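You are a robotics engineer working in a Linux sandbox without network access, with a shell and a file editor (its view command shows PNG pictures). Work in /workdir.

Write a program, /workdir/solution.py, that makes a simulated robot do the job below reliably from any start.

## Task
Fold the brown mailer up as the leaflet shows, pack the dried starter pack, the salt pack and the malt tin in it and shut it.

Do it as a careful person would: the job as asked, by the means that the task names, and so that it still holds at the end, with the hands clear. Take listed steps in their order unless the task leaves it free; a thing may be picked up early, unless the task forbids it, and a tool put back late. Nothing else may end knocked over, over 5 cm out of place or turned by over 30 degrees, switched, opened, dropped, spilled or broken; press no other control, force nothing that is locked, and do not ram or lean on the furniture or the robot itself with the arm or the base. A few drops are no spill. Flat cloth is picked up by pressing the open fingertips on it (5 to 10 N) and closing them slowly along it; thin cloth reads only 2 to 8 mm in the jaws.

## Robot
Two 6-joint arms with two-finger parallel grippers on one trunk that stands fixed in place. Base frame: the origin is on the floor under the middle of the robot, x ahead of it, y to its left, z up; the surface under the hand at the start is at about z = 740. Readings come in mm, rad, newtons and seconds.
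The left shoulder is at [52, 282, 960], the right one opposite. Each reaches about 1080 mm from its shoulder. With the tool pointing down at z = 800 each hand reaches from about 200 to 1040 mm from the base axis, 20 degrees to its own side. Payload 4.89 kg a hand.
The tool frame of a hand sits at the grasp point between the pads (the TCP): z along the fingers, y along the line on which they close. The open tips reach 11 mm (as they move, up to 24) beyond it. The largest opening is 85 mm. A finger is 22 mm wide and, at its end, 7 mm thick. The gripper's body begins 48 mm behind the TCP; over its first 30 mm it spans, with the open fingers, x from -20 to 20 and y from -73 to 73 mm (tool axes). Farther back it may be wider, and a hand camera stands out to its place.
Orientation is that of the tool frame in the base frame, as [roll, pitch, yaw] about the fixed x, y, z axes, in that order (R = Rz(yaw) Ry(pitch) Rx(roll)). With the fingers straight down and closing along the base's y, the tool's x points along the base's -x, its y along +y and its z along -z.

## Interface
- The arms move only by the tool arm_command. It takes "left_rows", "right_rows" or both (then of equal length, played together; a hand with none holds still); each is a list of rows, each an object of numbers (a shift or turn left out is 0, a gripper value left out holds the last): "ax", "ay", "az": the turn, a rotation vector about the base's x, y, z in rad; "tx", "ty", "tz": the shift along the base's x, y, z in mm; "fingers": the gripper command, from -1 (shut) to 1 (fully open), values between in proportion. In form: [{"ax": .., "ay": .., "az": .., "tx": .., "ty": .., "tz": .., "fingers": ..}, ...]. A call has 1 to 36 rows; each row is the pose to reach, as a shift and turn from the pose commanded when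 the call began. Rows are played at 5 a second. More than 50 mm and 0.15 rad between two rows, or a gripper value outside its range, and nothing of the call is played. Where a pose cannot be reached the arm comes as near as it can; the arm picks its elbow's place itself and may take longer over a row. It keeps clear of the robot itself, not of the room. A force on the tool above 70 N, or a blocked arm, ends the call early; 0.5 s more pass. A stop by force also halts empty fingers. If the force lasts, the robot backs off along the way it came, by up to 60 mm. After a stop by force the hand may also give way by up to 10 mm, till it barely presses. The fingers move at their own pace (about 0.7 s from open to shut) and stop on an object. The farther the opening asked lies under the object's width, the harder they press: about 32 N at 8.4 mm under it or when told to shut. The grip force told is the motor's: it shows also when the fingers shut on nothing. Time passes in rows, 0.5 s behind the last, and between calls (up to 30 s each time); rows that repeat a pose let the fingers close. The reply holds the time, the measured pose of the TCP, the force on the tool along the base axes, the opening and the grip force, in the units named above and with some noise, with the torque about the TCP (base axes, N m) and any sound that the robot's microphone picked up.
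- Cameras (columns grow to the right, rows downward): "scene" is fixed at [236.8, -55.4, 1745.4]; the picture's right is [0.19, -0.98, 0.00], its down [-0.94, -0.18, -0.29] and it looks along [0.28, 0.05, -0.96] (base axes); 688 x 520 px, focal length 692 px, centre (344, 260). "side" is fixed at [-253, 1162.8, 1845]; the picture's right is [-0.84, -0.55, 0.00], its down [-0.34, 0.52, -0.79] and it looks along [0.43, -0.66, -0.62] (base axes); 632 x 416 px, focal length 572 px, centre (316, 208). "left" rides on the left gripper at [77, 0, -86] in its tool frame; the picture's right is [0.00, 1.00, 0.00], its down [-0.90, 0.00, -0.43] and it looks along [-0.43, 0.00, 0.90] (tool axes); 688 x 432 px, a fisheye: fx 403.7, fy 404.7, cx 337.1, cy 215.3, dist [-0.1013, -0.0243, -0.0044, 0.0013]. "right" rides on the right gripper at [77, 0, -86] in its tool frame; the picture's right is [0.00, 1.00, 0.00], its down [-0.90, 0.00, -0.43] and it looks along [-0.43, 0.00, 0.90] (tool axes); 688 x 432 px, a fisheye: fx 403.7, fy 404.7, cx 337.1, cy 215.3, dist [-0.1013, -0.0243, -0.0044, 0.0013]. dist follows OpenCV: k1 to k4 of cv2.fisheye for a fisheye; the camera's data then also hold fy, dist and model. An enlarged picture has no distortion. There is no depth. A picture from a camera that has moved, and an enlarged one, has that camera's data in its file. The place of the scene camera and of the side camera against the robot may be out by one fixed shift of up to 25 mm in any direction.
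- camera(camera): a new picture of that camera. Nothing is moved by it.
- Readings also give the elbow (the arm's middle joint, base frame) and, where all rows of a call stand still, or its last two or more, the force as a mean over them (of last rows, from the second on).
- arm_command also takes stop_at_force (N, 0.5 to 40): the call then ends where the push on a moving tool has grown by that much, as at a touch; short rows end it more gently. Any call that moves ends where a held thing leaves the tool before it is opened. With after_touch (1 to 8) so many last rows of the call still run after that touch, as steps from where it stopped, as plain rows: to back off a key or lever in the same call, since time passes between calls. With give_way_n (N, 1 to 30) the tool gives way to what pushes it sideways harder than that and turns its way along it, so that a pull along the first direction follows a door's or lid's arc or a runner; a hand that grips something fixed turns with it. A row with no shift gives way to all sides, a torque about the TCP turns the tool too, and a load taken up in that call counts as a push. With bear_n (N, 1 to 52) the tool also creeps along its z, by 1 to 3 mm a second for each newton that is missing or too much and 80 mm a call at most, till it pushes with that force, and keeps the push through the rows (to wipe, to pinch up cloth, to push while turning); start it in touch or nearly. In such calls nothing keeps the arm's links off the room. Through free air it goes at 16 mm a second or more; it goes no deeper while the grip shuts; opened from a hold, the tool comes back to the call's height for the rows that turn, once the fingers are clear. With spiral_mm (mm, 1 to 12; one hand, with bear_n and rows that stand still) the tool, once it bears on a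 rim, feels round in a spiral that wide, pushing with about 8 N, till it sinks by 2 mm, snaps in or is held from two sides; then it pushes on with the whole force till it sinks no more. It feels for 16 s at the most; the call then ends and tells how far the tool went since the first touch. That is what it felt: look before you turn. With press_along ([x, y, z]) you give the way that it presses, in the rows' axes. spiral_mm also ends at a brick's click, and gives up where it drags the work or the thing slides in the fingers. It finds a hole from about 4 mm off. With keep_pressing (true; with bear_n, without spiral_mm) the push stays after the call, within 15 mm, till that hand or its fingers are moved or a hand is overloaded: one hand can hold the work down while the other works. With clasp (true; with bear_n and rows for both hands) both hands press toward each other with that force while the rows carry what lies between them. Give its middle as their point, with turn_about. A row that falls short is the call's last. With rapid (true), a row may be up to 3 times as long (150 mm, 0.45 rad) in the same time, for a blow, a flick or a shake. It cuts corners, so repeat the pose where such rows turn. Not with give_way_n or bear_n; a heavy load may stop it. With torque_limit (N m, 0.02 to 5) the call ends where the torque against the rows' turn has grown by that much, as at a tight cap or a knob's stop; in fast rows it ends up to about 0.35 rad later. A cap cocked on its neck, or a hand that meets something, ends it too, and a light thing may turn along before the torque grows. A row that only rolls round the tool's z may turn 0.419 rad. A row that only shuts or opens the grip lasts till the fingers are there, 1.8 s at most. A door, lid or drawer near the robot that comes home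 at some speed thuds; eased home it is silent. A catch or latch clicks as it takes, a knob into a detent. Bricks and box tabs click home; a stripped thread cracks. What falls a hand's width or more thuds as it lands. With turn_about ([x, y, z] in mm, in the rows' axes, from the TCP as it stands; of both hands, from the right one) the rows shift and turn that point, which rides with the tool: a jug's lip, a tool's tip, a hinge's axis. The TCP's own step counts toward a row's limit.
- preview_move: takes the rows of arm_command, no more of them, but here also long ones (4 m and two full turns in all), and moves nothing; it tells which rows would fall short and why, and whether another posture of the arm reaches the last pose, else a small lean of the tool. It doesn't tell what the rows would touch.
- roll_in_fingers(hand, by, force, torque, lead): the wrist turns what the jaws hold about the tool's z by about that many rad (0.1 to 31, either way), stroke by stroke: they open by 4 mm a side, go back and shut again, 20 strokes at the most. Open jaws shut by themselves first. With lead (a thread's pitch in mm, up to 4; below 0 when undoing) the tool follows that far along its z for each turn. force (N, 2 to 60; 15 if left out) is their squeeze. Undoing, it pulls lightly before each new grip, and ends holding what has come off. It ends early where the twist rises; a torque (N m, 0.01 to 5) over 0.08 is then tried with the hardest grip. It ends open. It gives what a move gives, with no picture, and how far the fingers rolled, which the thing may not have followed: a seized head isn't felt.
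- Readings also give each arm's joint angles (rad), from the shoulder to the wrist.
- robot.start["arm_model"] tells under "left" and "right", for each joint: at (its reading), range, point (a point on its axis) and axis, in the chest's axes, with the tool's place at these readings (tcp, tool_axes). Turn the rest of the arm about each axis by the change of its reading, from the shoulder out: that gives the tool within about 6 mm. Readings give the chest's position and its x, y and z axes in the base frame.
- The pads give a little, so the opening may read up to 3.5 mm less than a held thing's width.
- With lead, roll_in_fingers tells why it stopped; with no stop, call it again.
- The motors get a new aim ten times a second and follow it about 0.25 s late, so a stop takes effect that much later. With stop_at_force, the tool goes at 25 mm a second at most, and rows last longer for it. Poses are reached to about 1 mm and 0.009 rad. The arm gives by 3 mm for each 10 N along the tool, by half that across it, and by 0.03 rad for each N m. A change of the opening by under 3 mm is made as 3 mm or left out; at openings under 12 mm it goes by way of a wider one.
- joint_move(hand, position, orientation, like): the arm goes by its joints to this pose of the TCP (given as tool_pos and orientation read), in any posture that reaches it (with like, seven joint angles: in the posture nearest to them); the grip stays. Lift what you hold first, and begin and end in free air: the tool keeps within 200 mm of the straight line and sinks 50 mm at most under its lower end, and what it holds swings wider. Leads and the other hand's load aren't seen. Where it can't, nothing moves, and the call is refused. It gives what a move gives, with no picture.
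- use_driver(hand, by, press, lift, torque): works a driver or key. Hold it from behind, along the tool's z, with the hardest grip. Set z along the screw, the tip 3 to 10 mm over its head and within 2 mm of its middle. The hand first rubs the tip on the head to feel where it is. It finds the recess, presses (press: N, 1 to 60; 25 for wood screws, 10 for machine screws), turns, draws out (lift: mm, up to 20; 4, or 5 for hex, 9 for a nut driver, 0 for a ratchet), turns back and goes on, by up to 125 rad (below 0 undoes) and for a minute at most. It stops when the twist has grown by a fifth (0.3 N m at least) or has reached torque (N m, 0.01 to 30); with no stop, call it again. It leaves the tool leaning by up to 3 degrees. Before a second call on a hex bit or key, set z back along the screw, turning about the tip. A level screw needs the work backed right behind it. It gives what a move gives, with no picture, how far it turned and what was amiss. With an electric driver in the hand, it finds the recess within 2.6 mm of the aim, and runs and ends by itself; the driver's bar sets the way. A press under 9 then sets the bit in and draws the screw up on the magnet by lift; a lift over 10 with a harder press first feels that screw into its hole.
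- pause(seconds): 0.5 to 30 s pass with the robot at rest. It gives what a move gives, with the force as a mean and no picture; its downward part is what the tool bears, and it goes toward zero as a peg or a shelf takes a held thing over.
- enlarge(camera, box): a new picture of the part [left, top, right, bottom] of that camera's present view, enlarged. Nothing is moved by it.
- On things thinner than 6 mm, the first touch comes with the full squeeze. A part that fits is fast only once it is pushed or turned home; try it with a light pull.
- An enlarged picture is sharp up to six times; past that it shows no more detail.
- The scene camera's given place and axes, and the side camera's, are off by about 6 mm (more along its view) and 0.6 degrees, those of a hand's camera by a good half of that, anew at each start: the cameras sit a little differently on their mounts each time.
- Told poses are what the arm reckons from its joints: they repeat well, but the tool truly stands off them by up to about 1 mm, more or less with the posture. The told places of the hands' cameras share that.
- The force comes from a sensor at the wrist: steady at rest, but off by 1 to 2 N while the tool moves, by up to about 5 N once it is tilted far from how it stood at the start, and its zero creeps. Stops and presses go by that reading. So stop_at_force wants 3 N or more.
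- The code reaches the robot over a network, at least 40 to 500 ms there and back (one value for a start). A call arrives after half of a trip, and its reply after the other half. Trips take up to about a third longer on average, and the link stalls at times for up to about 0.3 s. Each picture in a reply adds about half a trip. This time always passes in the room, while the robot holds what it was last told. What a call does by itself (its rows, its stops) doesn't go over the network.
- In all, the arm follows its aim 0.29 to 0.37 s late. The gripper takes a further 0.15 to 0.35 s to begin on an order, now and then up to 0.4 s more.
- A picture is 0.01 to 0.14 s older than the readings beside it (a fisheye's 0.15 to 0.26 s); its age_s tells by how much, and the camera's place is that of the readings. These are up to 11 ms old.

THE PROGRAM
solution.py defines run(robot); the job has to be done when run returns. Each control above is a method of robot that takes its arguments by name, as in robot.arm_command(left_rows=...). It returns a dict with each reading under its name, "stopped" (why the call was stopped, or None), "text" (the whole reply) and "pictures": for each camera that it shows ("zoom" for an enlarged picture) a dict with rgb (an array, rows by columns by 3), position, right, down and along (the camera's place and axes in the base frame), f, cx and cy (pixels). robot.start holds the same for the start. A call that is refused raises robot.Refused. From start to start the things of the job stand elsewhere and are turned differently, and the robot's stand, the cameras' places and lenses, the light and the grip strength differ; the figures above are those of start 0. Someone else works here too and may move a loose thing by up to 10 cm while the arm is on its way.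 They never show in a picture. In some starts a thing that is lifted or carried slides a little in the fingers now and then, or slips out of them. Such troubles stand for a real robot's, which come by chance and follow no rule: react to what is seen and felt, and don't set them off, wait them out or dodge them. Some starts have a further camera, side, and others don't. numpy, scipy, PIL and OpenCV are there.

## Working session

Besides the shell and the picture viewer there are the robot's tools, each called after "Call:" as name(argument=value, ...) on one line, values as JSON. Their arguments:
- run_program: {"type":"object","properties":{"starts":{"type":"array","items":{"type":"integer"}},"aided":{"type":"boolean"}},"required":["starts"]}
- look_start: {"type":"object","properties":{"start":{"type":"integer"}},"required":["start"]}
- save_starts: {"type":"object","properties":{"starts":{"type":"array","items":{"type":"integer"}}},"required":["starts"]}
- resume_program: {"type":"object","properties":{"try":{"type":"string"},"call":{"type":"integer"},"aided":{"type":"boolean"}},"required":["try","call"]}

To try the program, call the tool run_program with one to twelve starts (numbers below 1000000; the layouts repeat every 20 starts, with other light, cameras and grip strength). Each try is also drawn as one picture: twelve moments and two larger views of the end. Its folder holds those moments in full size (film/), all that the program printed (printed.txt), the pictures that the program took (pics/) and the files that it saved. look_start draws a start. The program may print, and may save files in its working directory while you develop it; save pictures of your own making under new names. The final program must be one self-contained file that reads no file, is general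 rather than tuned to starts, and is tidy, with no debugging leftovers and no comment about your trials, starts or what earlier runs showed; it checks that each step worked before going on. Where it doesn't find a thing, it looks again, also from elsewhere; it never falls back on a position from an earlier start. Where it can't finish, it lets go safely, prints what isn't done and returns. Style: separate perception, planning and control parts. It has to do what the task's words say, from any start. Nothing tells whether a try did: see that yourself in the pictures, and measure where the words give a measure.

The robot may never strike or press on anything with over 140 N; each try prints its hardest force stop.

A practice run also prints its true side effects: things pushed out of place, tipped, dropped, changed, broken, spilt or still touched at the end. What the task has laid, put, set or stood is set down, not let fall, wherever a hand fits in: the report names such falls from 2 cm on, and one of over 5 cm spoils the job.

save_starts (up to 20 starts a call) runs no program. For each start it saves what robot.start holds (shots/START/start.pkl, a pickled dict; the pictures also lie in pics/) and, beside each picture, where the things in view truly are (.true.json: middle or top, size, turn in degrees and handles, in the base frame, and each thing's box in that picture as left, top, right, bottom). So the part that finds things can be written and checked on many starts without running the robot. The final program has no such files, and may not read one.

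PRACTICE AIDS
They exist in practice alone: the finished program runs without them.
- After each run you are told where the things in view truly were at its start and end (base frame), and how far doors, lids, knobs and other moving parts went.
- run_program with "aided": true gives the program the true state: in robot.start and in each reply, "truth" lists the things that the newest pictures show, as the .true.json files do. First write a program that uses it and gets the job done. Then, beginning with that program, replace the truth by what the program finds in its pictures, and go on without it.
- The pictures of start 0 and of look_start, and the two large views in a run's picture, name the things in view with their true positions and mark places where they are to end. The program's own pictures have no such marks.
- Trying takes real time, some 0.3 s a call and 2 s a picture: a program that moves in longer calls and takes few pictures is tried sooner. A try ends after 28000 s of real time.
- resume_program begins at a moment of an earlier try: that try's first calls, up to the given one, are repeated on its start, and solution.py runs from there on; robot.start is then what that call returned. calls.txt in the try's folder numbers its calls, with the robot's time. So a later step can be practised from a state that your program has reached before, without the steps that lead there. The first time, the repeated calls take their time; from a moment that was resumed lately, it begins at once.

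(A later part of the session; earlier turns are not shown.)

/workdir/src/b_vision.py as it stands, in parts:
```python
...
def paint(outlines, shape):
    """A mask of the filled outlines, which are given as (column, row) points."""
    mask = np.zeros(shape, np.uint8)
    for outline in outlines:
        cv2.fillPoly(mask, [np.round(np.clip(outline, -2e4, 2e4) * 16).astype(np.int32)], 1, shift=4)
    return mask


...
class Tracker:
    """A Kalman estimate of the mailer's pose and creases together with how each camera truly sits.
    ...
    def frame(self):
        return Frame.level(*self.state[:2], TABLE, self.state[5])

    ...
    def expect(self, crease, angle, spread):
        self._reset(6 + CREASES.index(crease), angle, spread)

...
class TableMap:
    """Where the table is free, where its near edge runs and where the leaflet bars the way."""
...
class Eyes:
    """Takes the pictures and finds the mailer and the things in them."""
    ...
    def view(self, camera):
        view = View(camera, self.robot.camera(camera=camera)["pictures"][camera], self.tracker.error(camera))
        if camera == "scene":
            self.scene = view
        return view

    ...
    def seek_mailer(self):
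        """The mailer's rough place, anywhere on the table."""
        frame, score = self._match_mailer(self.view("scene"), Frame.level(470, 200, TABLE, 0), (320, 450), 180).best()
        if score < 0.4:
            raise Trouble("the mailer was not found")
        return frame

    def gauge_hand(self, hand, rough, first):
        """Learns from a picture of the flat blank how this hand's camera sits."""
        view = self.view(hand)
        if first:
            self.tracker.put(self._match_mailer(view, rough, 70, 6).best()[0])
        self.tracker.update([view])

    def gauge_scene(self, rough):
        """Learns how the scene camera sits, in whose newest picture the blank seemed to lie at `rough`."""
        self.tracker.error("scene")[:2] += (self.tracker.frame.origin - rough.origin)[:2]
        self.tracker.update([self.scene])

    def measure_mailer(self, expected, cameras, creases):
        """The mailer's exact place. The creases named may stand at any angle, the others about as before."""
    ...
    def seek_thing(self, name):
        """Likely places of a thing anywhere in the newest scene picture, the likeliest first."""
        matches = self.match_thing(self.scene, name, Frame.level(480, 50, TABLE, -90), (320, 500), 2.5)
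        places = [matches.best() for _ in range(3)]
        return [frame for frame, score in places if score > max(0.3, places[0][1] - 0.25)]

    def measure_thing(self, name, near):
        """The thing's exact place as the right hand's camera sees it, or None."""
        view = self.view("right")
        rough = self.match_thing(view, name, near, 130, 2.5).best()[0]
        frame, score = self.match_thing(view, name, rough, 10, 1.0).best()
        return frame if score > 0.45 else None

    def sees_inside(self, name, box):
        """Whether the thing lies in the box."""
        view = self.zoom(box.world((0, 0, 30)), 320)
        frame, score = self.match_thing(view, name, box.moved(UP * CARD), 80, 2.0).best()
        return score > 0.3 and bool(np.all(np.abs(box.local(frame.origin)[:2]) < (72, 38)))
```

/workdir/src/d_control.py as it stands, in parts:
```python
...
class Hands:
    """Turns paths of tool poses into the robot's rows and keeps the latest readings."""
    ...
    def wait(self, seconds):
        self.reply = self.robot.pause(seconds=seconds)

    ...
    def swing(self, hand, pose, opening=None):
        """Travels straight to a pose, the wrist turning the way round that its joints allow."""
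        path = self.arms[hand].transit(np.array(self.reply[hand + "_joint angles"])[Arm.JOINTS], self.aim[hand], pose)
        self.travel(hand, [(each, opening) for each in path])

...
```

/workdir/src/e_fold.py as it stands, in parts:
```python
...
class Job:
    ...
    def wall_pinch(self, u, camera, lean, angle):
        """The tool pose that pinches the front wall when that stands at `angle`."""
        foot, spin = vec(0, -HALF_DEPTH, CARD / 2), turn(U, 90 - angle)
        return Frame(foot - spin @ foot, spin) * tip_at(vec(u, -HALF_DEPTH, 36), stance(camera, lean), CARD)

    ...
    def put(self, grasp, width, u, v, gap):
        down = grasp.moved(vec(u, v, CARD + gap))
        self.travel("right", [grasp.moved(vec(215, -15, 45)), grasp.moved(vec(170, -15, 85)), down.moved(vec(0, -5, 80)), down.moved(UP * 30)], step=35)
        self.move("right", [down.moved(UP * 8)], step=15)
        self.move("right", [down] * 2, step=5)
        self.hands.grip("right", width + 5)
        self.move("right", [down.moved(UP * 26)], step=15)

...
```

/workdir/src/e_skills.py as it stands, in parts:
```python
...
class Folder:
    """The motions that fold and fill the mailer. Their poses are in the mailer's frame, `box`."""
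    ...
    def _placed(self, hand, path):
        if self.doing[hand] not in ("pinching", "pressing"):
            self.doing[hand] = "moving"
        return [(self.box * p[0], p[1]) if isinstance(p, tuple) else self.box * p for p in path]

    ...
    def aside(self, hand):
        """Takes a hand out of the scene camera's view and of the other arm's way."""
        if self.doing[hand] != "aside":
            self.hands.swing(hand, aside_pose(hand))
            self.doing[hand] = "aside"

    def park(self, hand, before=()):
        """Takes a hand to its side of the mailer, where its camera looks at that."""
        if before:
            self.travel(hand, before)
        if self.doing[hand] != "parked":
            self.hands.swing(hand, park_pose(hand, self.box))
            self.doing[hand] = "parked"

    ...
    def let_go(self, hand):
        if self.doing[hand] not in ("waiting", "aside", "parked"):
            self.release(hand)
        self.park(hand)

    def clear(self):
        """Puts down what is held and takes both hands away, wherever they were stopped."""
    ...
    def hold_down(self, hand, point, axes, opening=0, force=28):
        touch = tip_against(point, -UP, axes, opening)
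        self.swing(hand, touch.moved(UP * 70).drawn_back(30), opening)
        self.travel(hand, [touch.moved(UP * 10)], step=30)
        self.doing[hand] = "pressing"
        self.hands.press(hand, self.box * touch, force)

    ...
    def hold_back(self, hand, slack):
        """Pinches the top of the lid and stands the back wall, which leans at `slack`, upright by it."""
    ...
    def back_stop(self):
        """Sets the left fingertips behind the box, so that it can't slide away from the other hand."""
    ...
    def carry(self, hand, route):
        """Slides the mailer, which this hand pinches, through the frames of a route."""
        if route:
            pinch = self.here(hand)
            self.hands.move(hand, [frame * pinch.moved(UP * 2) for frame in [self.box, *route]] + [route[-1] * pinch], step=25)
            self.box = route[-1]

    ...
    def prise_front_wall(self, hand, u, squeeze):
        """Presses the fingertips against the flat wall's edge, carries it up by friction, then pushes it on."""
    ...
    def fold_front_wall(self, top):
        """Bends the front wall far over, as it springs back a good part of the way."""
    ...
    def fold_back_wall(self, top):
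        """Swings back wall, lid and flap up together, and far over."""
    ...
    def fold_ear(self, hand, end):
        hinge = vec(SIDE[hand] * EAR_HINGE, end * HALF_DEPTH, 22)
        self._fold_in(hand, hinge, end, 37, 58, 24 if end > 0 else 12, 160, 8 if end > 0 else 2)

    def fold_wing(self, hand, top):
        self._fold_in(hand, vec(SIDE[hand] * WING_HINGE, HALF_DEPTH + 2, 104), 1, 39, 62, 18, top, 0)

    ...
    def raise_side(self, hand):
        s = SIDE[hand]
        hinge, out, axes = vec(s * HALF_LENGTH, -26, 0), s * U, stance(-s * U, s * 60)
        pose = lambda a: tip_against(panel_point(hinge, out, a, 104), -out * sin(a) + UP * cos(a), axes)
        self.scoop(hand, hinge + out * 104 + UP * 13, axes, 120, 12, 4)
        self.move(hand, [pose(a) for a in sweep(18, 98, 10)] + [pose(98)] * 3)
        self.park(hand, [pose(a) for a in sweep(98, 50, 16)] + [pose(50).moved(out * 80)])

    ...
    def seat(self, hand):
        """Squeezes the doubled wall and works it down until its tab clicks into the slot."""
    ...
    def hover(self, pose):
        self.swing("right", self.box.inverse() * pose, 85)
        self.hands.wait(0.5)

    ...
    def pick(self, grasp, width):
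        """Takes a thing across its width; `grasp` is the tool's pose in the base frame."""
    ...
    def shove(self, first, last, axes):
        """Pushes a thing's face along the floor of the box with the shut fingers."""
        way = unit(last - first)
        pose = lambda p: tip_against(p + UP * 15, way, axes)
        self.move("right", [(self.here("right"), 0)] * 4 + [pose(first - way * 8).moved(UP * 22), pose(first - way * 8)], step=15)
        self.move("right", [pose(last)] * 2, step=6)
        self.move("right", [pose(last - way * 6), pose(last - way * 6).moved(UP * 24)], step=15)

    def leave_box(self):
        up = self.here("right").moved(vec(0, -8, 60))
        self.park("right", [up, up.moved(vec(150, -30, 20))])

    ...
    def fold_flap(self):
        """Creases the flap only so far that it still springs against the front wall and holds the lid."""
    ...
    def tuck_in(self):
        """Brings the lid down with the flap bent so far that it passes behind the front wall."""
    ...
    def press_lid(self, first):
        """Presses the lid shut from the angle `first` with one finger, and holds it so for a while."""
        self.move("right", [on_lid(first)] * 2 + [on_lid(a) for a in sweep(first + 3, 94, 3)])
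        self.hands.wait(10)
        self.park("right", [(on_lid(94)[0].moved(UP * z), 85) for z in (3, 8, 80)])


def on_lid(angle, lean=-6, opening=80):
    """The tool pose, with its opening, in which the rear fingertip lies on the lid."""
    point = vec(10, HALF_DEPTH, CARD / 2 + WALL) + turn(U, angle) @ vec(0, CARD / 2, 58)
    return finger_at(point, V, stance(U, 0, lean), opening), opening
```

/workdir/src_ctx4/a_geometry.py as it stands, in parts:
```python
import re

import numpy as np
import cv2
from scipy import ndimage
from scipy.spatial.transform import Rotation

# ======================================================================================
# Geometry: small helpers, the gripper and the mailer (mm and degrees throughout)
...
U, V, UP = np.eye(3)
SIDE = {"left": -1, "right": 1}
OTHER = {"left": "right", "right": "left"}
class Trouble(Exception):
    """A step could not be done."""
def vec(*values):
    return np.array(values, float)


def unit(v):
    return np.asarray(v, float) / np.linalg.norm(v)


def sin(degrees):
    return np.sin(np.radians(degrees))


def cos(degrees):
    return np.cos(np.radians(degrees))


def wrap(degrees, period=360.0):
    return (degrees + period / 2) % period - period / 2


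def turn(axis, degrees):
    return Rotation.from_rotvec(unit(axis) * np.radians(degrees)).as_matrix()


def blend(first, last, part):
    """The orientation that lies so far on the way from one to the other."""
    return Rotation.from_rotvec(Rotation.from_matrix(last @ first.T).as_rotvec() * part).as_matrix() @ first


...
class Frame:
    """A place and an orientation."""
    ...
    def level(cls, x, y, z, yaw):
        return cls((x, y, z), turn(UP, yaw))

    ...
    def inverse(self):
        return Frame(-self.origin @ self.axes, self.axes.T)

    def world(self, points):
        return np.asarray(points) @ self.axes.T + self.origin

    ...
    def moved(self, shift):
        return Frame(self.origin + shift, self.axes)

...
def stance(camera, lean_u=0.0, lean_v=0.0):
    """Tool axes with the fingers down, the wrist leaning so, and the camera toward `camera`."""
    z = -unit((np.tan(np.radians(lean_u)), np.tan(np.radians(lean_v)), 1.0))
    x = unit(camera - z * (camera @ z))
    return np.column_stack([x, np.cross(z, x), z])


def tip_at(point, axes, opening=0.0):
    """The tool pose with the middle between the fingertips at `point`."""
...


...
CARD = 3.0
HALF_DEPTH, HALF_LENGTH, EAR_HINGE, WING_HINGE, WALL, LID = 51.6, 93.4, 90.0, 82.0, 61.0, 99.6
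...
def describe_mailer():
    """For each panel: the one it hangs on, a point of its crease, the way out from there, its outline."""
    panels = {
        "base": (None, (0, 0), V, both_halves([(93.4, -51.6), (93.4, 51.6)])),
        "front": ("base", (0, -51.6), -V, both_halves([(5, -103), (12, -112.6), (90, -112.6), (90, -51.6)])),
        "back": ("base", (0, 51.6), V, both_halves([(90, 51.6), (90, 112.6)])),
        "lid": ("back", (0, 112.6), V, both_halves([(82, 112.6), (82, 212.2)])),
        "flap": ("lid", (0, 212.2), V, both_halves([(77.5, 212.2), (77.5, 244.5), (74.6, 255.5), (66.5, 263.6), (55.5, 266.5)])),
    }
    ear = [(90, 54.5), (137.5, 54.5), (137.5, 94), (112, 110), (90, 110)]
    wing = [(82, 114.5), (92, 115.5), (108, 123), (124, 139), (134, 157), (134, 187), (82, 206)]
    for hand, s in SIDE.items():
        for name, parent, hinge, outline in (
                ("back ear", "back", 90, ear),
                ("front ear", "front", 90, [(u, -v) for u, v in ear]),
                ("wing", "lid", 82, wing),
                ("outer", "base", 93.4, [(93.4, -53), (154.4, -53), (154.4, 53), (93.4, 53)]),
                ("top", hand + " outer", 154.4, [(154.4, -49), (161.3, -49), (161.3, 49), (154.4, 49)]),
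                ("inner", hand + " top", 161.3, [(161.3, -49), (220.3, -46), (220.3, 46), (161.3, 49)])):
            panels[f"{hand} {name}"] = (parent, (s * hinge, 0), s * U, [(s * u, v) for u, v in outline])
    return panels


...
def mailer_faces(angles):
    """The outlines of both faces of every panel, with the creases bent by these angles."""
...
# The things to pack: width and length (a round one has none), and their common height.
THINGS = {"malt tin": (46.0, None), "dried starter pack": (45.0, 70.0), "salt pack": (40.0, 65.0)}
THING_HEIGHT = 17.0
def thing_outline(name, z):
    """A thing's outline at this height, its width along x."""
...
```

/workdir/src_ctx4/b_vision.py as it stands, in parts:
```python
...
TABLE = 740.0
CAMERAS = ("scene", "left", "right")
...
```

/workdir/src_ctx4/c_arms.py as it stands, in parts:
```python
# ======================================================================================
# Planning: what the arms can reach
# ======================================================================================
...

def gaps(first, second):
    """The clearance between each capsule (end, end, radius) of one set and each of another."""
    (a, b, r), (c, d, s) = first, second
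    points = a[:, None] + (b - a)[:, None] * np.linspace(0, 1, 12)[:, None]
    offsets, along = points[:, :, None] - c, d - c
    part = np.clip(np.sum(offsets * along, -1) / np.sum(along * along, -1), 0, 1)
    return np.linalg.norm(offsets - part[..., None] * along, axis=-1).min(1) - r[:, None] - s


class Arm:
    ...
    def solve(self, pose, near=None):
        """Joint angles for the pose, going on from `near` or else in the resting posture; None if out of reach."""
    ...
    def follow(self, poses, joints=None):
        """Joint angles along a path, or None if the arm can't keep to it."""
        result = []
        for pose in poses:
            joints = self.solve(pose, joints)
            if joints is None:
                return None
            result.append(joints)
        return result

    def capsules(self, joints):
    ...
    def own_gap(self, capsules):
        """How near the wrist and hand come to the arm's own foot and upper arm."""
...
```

```bash
cd /workdir && python3 - <<'E'
p='src/c_arms.py'; s=open(p).read()
s=s.replace('''        """Joint angles along a path, or None if the arm can't keep to it."""
        result = []
        for pose in poses:
            joints = self.solve(pose, joints)
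            if joints is None:
                return None
            result.append(joints)
        return result
''','''        """Joint angles along a path, for as far as the arm can keep to it."""
        result = []
        for pose in poses:
            joints = self.solve(pose, joints)
            if joints is None or self.own_gap(self.capsules(joints)) < OWN_GAP:
                break
            result.append(joints)
        return result

    def transit(self, joints, first, last):
        """Poses on the straight line to `last`, the tool rolling whichever way round the wrist allows."""
        for roll in (0, 360, -360):
            path = [Frame(first.origin + (last.origin - first.origin) * part, blend(first.axes, last.axes, part) @ turn(UP, roll * part))
                    for part in np.arange(1, 13) / 12]
            reached = joints
            for pose in path:
                reached = self.solve(pose, reached) if reached is not None else None
            if reached is not None:
                return path if roll else [last]
        return [last]
''').replace('''# Planning: what the arms can reach''','''# Planning: what the arms can reach, where the mailer is to lie and how it gets there''').replace('''

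def gaps(''','''OWN_GAP = 35.0


def gaps(''',1).replace('23)]\nOWN','23)]\nOWN')
open(p,'w').write(s)
p='src/a_geometry.py'; s=open(p).read()
s=s.replace('''import re

import numpy as np
import cv2
from scipy import ndimage
''','''import re
from itertools import product

import cv2
import numpy as np
from scipy import ndimage, sparse
from scipy.sparse.csgraph import dijkstra
''')
open(p,'w').write(s)
E
cat > src/c_plan.py <<'E'


def aside_pose(hand):
    s = SIDE[hand]
    return Frame.level(430, 0, TABLE, -90) * Frame((s * 660, 0, 300), stance(s * U - 0.3 * V))


def park_pose(hand, box):
    s = SIDE[hand]
    return Frame.level(*box.origin, -90) * tip_at(vec(s * 250, -10, 180), stance(s * U - 0.3 * V, s * 36))


def wall_pinch(u, camera, lean, angle):
    """The tool pose that pinches the front wall when that stands at `angle`."""
    foot, spin = vec(0, -HALF_DEPTH, CARD / 2), turn(U, 90 - angle)
    return Frame(foot - spin @ foot, spin) * tip_at(vec(u, -HALF_DEPTH, 36), stance(camera, lean), CARD)


def patch(u_first, u_last, v_first, v_last):
    return np.array([(u_first, v_first, 0), (u_last, v_first, 0), (u_last, v_last, 0), (u_first, v_last, 0)], float)


BLANK_MIDDLE = vec(0, 77, 0)
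PRISING, HOLDING_SPOT = stance(-V, 0, 3), vec(0, 20, CARD)

# For each stage: the x and y within which both arms reach all round the mailer, and the room that the hands need there.
STATIONS = {
    "walls": ((300, 480), (140, 340), [patch(-200, 30, 200, 300)]),
    "sides": ((400, 500), (140, 380), [patch(-280, 280, -80, 30), patch(-150, 150, 0, 160)]),
    "lid": ((430, 500), (160, 240), [patch(-160, 160, -130, 150)]),
}


class Planner:
    """Chooses poses and routes from the arms' reach and the map of the table."""

    def __init__(self, arms):
        self.arms, self.table = arms, None

    def viewpoints(self, hand, box):
        """Poses from which this hand's camera sees the whole blank, from two sides."""
        middle, arm = box.world(BLANK_MIDDLE), self.arms[hand]
        home = unit((arm.points[0] - middle) * (1, 1, 0))
        poses = [Frame(middle + 30 * home + 67 * way + UP * 310, stance(way)) for way in (turn(UP, a) @ home for a in (-75, 75))]
        return [pose for pose in poses if arm.follow([pose])]

    def _room_behind(self, capsules):
        """How far an arm keeps from the leaflet, which leans away from it."""
        ends, radii = np.vstack(capsules[:2]), np.tile(capsules[2], 2)
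        return np.min(self.table.back + np.minimum(0.4 * (ends[:, 2] - TABLE), 150) - ends[:, 0] - radii)

    def prise(self, box):
        """Which hand lifts the front wall, where along its edge, and how the other hand leans as it holds the base."""
        options = []
        for lifter, u in product(SIDE, (28, -28, 60, -60)):
            arm, holder = self.arms[lifter], self.arms[OTHER[lifter]]
            path = [box * tip_at(vec(u, v, z), PRISING) for v, z in ((-131, 110), (-131, 0), (-40, 45))]
            lifting = [arm.capsules(joints) for joints in arm.follow(path)]
            if len(lifting) < len(path):
                continue
            for azimuth, side in product(range(10, 180, 20), (1, -1)):
                lean = vec(cos(azimuth), sin(azimuth), 0)
                axes = turn(np.cross(UP, lean), 30) @ stance(side * lean)
                reached = holder.follow([box * tip_at(HOLDING_SPOT + UP * z, axes) for z in (90, 0)])
                if len(reached) == 2:
                    holding = holder.capsules(reached[-1])
                    apart = min(gaps(holding, each).min() for each in lifting)
                    behind = min(map(self._room_behind, [holding, *lifting]))
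                    options.append((min(apart, 65) + 2 * min(behind, 15) - abs(u) / 10 + side, lifter, u, axes))
        if not options:
            raise Trouble("the blank is out of reach")
        return max(options, key=lambda option: option[0])[1:]

    def _costs(self, outlines, yaw, pivot):
        """For each cell of the map, how bad it is to have the mailer's point `pivot` there."""
        table, spin = self.table, turn(UP, yaw)
        shapes = [((each - pivot) @ spin.T)[:, 1::-1] / table.CELL for each in outlines]
        half = int(np.abs(np.vstack(shapes)).max()) + 1
        room = cv2.erode(table.clearance, paint([each + half for each in shapes], (2 * half + 1,) * 2), borderType=cv2.BORDER_REPLICATE)
        support = table.SPOTS[..., 0] - (spin @ pivot)[0] - table.edge
        return (np.maximum(24 - room, 0) ** 2 + np.maximum(80 - support, 0) ** 2) / 50

    def station(self, stage, box, outlines):
        """Where the mailer is to lie for a stage of the work."""
        (x_low, x_high), (y_low, y_high), room = STATIONS[stage]
        x, y = self.table.SPOTS[..., 0], self.table.SPOTS[..., 1]
        costs = self._costs(outlines + room, -90, np.zeros(3)) + np.hypot(x - (x_low + x_high) / 2, y - (y_low + y_high) / 2) / 200
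        costs[(x < x_low) | (x > x_high) | (y < y_low) | (y > y_high)] = np.inf
        return Frame.level(*self.table.SPOTS.reshape(-1, 3)[np.argmin(costs)], -90)

    def route(self, box, goal, outlines):
        """Frames through which the mailer slides and turns to the goal, keeping off all else and on the table."""
        if np.linalg.norm(goal.origin - box.origin) < 12 and abs(wrap(goal.yaw - box.yaw)) < 3:
            return []
        outlines = outlines + [patch(-90, 90, -125, 0)]
        corners = np.vstack(outlines)
        pivot = vec(0, (corners[:, 1].min() + corners[:, 1].max()) / 2, 0)
        yaws, part = np.arange(0, 360, 10), np.s_[10:-20:2, 50:-30:2]
        spots = self.table.SPOTS[part]
        costs = 1 + np.array([self._costs(outlines, yaw, pivot)[part] for yaw in yaws])
        nodes = np.arange(costs.size).reshape(costs.shape)
        links = []
        for k, i, j in product((0, 1), (-1, 0, 1), (-1, 0, 1)):
            here = nodes[:, 1:-1, 1:-1].ravel()
            there = np.roll(nodes, (k, i, j), (0, 1, 2))[:, 1:-1, 1:-1].ravel()
            if (k, i, j) > (0, 0, 0):
                links.append((np.linalg.norm((2 * k, i, j)) * (costs.flat[here] + costs.flat[there]), here, there))
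        lengths, heres, theres = map(np.concatenate, zip(*links))

        def node(frame):
            nearest = np.argmin(np.linalg.norm(spots - frame.world(pivot), axis=-1))
            return nodes[int(round(frame.yaw / 10)) % len(yaws)].flat[nearest]

        graph = sparse.csr_matrix((lengths, (heres, theres)), (costs.size,) * 2)
        onward = dijkstra(graph, directed=False, indices=node(goal), return_predecessors=True)[1]
        frames, at = [], onward[node(box)]
        while at >= 0 and at != node(goal):
            k, i, j = np.unravel_index(at, costs.shape)
            frames.append(Frame.level(*(spots[i, j] - turn(UP, yaws[k]) @ pivot), yaws[k]))
            at = onward[at]
        return frames + [goal]

    def slide(self, box, route):
        """The hand and pinch that take the blank farthest along a route, and that part of the route."""
        options = []
        for hand, side in product(("right", "left"), (1, -1)):
            pinch = wall_pinch(side * 28, side * U, 0, 86)
            reached = self.arms[hand].follow([box * pinch.moved(UP * 100)] + [frame * pinch for frame in [box, *route]])
            options.append((hand, pinch, route[:max(0, len(reached) - 2)]))
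        hand, pinch, part = max(options, key=lambda option: len(option[2]))
        if not part:
            raise Trouble("neither hand can slide the blank")
        return hand, pinch, part

    def grasp(self, name, thing, grip):
        """Of the ways to take a thing with the tool at `grip` in its frame, the handiest for the right arm."""
        arm = self.arms["right"]
        for spin in sorted(range(0, 360, 180 if THINGS[name][1] else 30), key=lambda a: abs(wrap(thing.yaw + a + 90))):
            pose = thing * Frame.level(0, 0, 0, spin) * grip
            if len(arm.follow([pose.moved(UP * 110), pose])) == 2:
                return pose
        raise Trouble(f"the {name} is out of reach")
E
cat > src/f_job.py <<'E'

# ======================================================================================
# The job: each step is done, looked at and, if need be, done again
# ======================================================================================

# For each thing: the hand's lean, the grip's place along it and below its top, where in the box it is
# set down, and how far it is then pushed toward its side wall to leave room for the last one.
PACKING = {
    "malt tin": dict(lean=20, along=0, depth=11, u=22, v=21, push=31),
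    "dried starter pack": dict(lean=7, along=0, depth=11, u=-22, v=-2, push=-28),
    "salt pack": dict(lean=6, along=-11, depth=9, u=5, v=2, push=0),
}
TRIES = 3


class Job:
    def __init__(self, robot):
        self.hands, self.eyes = Hands(robot), Eyes(robot)
        self.folder, self.planner = Folder(self.hands), Planner(self.hands.arms)
        self.places = {}
        self.station = None
        self.steps = [
            ("finding the blank and the things", self.survey),
            ("raising the front and back walls", self.fold_walls),
            ("folding in the ears", self.fold_ears),
            ("raising the outer side walls", self.raise_sides),
            ("locking the side walls", self.lock_sides),
            ("packing the three things", self.pack_all),
            ("folding the lid's flap and wings", self.fold_lid),
            ("shutting the lid", self.shut),
        ]

    def do(self):
        while self.steps:
            self.steps[0][1]()
            self.steps.pop(0)
        self.folder.clear()

    # --- looking and trying again ---

    @property
    def box(self):
        return self.folder.box

    def angle(self, crease):
        return self.eyes.tracker.angle(crease)

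    def shape(self):
        return mailer_faces(self.eyes.tracker.state[Tracker.ANGLES])[::2]

    def look(self, *creases):
        cameras = [hand for hand in SIDE if self.folder.doing[hand] == "parked"]
        self.folder.box = self.eyes.measure_mailer(self.box, cameras, creases)

    def look_afresh(self, *creases):
        """Clears the hands away and finds the mailer again, wherever it now lies."""
        self.folder.clear()
        try:
            self.look(*creases)
        except Trouble:
            self.folder.box = self.eyes.seek_mailer()
            self.look(*creases)

    def attempt(self, action, done, creases=()):
        """Repeats an action, which is told the number of its try, until it is seen to be done."""
        for count in range(TRIES):
            try:
                action(count)
                if done():
                    return
                reason = "it did not come out as it should"
            except Trouble as trouble:
                reason = str(trouble)
            print(f"{self.steps[0][0]}: {reason}")
            self.look_afresh(*creases)
        raise Trouble(reason)

    def fold(self, action, *wanted):
        """Attempts an action after which each crease of the (crease, usual angle, least angle) given has to stand."""
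        creases = [crease for crease, _, _ in wanted]
        done = lambda: all(self.angle(crease) >= least for crease, _, least in wanted)

        def act(count):
            action(count)
            for crease, usual, _ in wanted:
                self.eyes.tracker.expect(crease, usual, 5.0)
            self.look(*creases)

        self.attempt(act, done, creases)

    def hold(self, hand, under_flap=False):
        """Has this hand hold the mailer at its station by the front wall, and the other one wait beside it."""
        folder = self.folder
        folder.let_go(OTHER[hand])
        if folder.doing[hand] != "pinching":
            folder.let_go(hand)
            self.look("front")
            (folder.hold_under_flap if under_flap else folder.hold_front)(hand)
            self.eyes.tracker.expect("front", 88, 2.0)
            self.look()
        route = self.planner.route(self.box, self.station, self.shape())
        if route:
            folder.aside(OTHER[hand])
            folder.carry(hand, route)
            folder.park(OTHER[hand])
            self.look()

    def choose_station(self, stage):
        self.station = self.planner.station(stage, self.box, self.shape())

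    # --- the steps ---

    def survey(self):
        for count in range(TRIES):
            try:
                return self.gauge()
            except Trouble as trouble:
                reason = str(trouble)
                print(f"{self.steps[0][0]}: {reason}")
        raise Trouble(reason)

    def gauge(self):
        """Looks at the blank with all cameras, to learn how these sit, and maps the table."""
        eyes, folder = self.eyes, self.folder
        eyes.tracker = Tracker()
        folder.clear()
        folder.box = rough = eyes.seek_mailer()
        first = True
        for hand in SIDE:
            for pose in self.planner.viewpoints(hand, rough):
                folder.swing(hand, rough.inverse() * pose)
                self.hands.wait(0.5)
                eyes.gauge_hand(hand, rough, first)
                first = False
            folder.aside(hand)
        again = eyes.seek_mailer()
        if first or np.linalg.norm(again.origin - rough.origin) > 9 or abs(wrap(again.yaw - rough.yaw)) > 4:
            raise Trouble("the blank was moved")
        eyes.gauge_scene(again)
        folder.box = eyes.tracker.frame
        self.map_table()

    def map_table(self):
        """With both hands aside: where the things lie and where the table is free."""
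        views = [self.eyes.view(camera) for camera in CAMERAS]
        self.places = {name: self.eyes.seek_thing(name) for name in self.places or THINGS}
        things = [each[0].world(thing_outline(name, 0)) for name, each in self.places.items() if each]
        self.planner.table = TableMap(views, self.eyes.tracker.outlines(), things)

    def fold_walls(self):
        folder = self.folder

        def prise(count):
            planned = self.box
            lifter, u, axes = self.planner.prise(planned)
            folder.hold_down(OTHER[lifter], HOLDING_SPOT, axes, 0, 42 + 3 * count)
            self.look()
            if np.linalg.norm(self.box.origin - planned.origin) > 15:
                raise Trouble("the blank was moved")
            folder.prise_front_wall(lifter, u, 19 + 2 * count)
            folder.clear()

        def slide(count):
            self.map_table()
            self.choose_station("walls")
            for _ in range(3):
                if not self.at_station():
                    folder.slide(*self.planner.slide(self.box, self.planner.route(self.box, self.station, self.shape())))
                    self.look_afresh("front")

        def front(count):
            folder.let_go("left")
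            folder.fold_front_wall(142 + 4 * count)

        def back(count):
            folder.fold_back_wall(145 + 5 * count)

        self.fold(prise, ("front", 58, 35))
        self.attempt(slide, self.at_station, ["front"])
        self.fold(front, ("front", 88, 70))
        self.fold(back, ("back", 78, 62), ("front", 84, 66))

    def at_station(self):
        return np.linalg.norm(self.box.origin - self.station.origin) < 25 and abs(wrap(self.box.yaw - self.station.yaw)) < 6

    def fold_ears(self):
        self.choose_station("sides")
        for hand in SIDE:
            def ears(count):
                self.hold(OTHER[hand])
                self.folder.fold_ear(hand, 1)
                self.folder.fold_ear(hand, -1)
                self.folder.park(hand)

            self.fold(ears, (f"{hand} back ear", 88, 60), (f"{hand} front ear", 88, 60))

    def raise_sides(self):
        for hand in ("right", "left"):
            def side(count):
                self.hold(OTHER[hand])
                self.folder.raise_side(hand)

            self.fold(side, (f"{hand} outer", 45, 28))

    def lock_sides(self):
        folder, tracker = self.folder, self.eyes.tracker
        for hand in ("right", "left"):
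            creases = [f"{hand} {name}" for name in ("outer", "top", "inner")]

            def lock(count):
                folder.let_go(hand)
                if folder.doing[OTHER[hand]] != "pinching":
                    folder.let_go(OTHER[hand])
                    self.look("back")
                    folder.hold_back(OTHER[hand], min(self.angle("back"), 90))
                bent = self.angle(creases[1]) + self.angle(creases[2])
                folder.roll(hand, self.angle(creases[0]), bent if bent > 20 else 0)
                folder.seat(hand)
                folder.let_go(OTHER[hand])
                for crease in [*creases, "front", "back", f"{hand} front ear", f"{hand} back ear"]:
                    tracker.expect(crease, 90, 2.0)

            if hand == "right":
                folder.let_go("right")
            self.fold(lock, *zip(creases, (90, 89, 91), (80, 60, 60)))
            tracker.locked |= {*creases, "front", "back"}
        folder.let_go("left")

    def pack_all(self):
        for name in PACKING:
            self.pack(name, **PACKING[name])
        self.places = {}

    def find_thing(self, name, grip):
        """The thing's exact place, from close by; where it isn't as last seen, the whole table is searched."""
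        for searched in (False, True):
            if searched:
                self.folder.clear()
                self.eyes.view("scene")
                self.places[name] = self.eyes.seek_thing(name)
            for place in self.places[name][:3 if searched else 1]:
                for _ in range(3):
                    self.folder.hover(self.planner.grasp(name, place, grip).moved(UP * 100))
                    near, place = place, self.eyes.measure_thing(name, place)
                    if place is None:
                        break
                    if np.linalg.norm(place.origin - near.origin) < 25:
                        self.places[name] = [place]
                        return place
        raise Trouble(f"the {name} was not found")

    def pack(self, name, lean, along, depth, u, v, push):
        folder, width, axes = self.folder, THINGS[name][0], stance(-V, 0, -lean)
        grip = tip_at(vec(0, along, THING_HEIGHT - depth), axes, width)
        inside = lambda: self.eyes.sees_inside(name, self.box)

        def stow(count):
            if count and inside():
                return
            folder.pick(self.planner.grasp(name, self.find_thing(name, grip), grip), width)
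            self.look()
            folder.put(grip.moved(vec(u, v, CARD)), width)
            if push:
                face = vec(u - np.sign(push) * width / 2, v + along, 0)
                folder.shove(face, face + U * push, axes)
            folder.leave_box()

        self.attempt(stow, inside)

    def fold_lid(self):
        folder = self.folder
        folder.clear()
        self.planner.table = TableMap([self.eyes.view(camera) for camera in CAMERAS], self.eyes.tracker.outlines(), [])
        self.choose_station("lid")

        def flap(count):
            self.hold("right")
            folder.fold_flap()

        self.fold(flap, ("flap", 46, 25))
        for hand in SIDE:
            def wing(count):
                self.hold(OTHER[hand], under_flap=True)
                folder.fold_wing(hand, 166 + 5 * count)
                folder.park(hand)

            self.fold(wing, (f"{hand} wing", 93, 84))

    def shut(self):
        folder = self.folder
        self.station = Frame.level(*self.station.origin, 0)

        def close(count):
            if self.angle("lid") < 20:
                if not self.at_station():
                    self.hold("left", under_flap=True)
                    folder.clear()
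                    self.look()
                folder.back_stop()
                self.look()
                folder.tuck_in()
                folder.press_lid(66.5)
            elif self.angle("flap") > 80 and self.angle("lid") > 60:
                folder.swing("right", on_lid(self.angle("lid"))[0].moved(UP * 60), 80)
                folder.press_lid(self.angle("lid") - 6)
            else:
                raise Trouble("the flap lies outside the front wall")
            folder.let_go("left")

        self.fold(close, ("lid", 91, 85), ("flap", 88, 75))


def run(robot):
    job = Job(robot)
    try:
        job.do()
        print("The mailer is folded, packed and shut.")
    except (Trouble, robot.Refused) as trouble:
        print(f"Stopped: {trouble}. Not done: {'; '.join(name for name, _ in job.steps) or 'clearing the hands'}.")
        try:
            job.folder.clear()
        except (Trouble, robot.Refused) as trouble:
            print(f"The hands could not be taken clear: {trouble}.")
E
```

```text
(no output)
```

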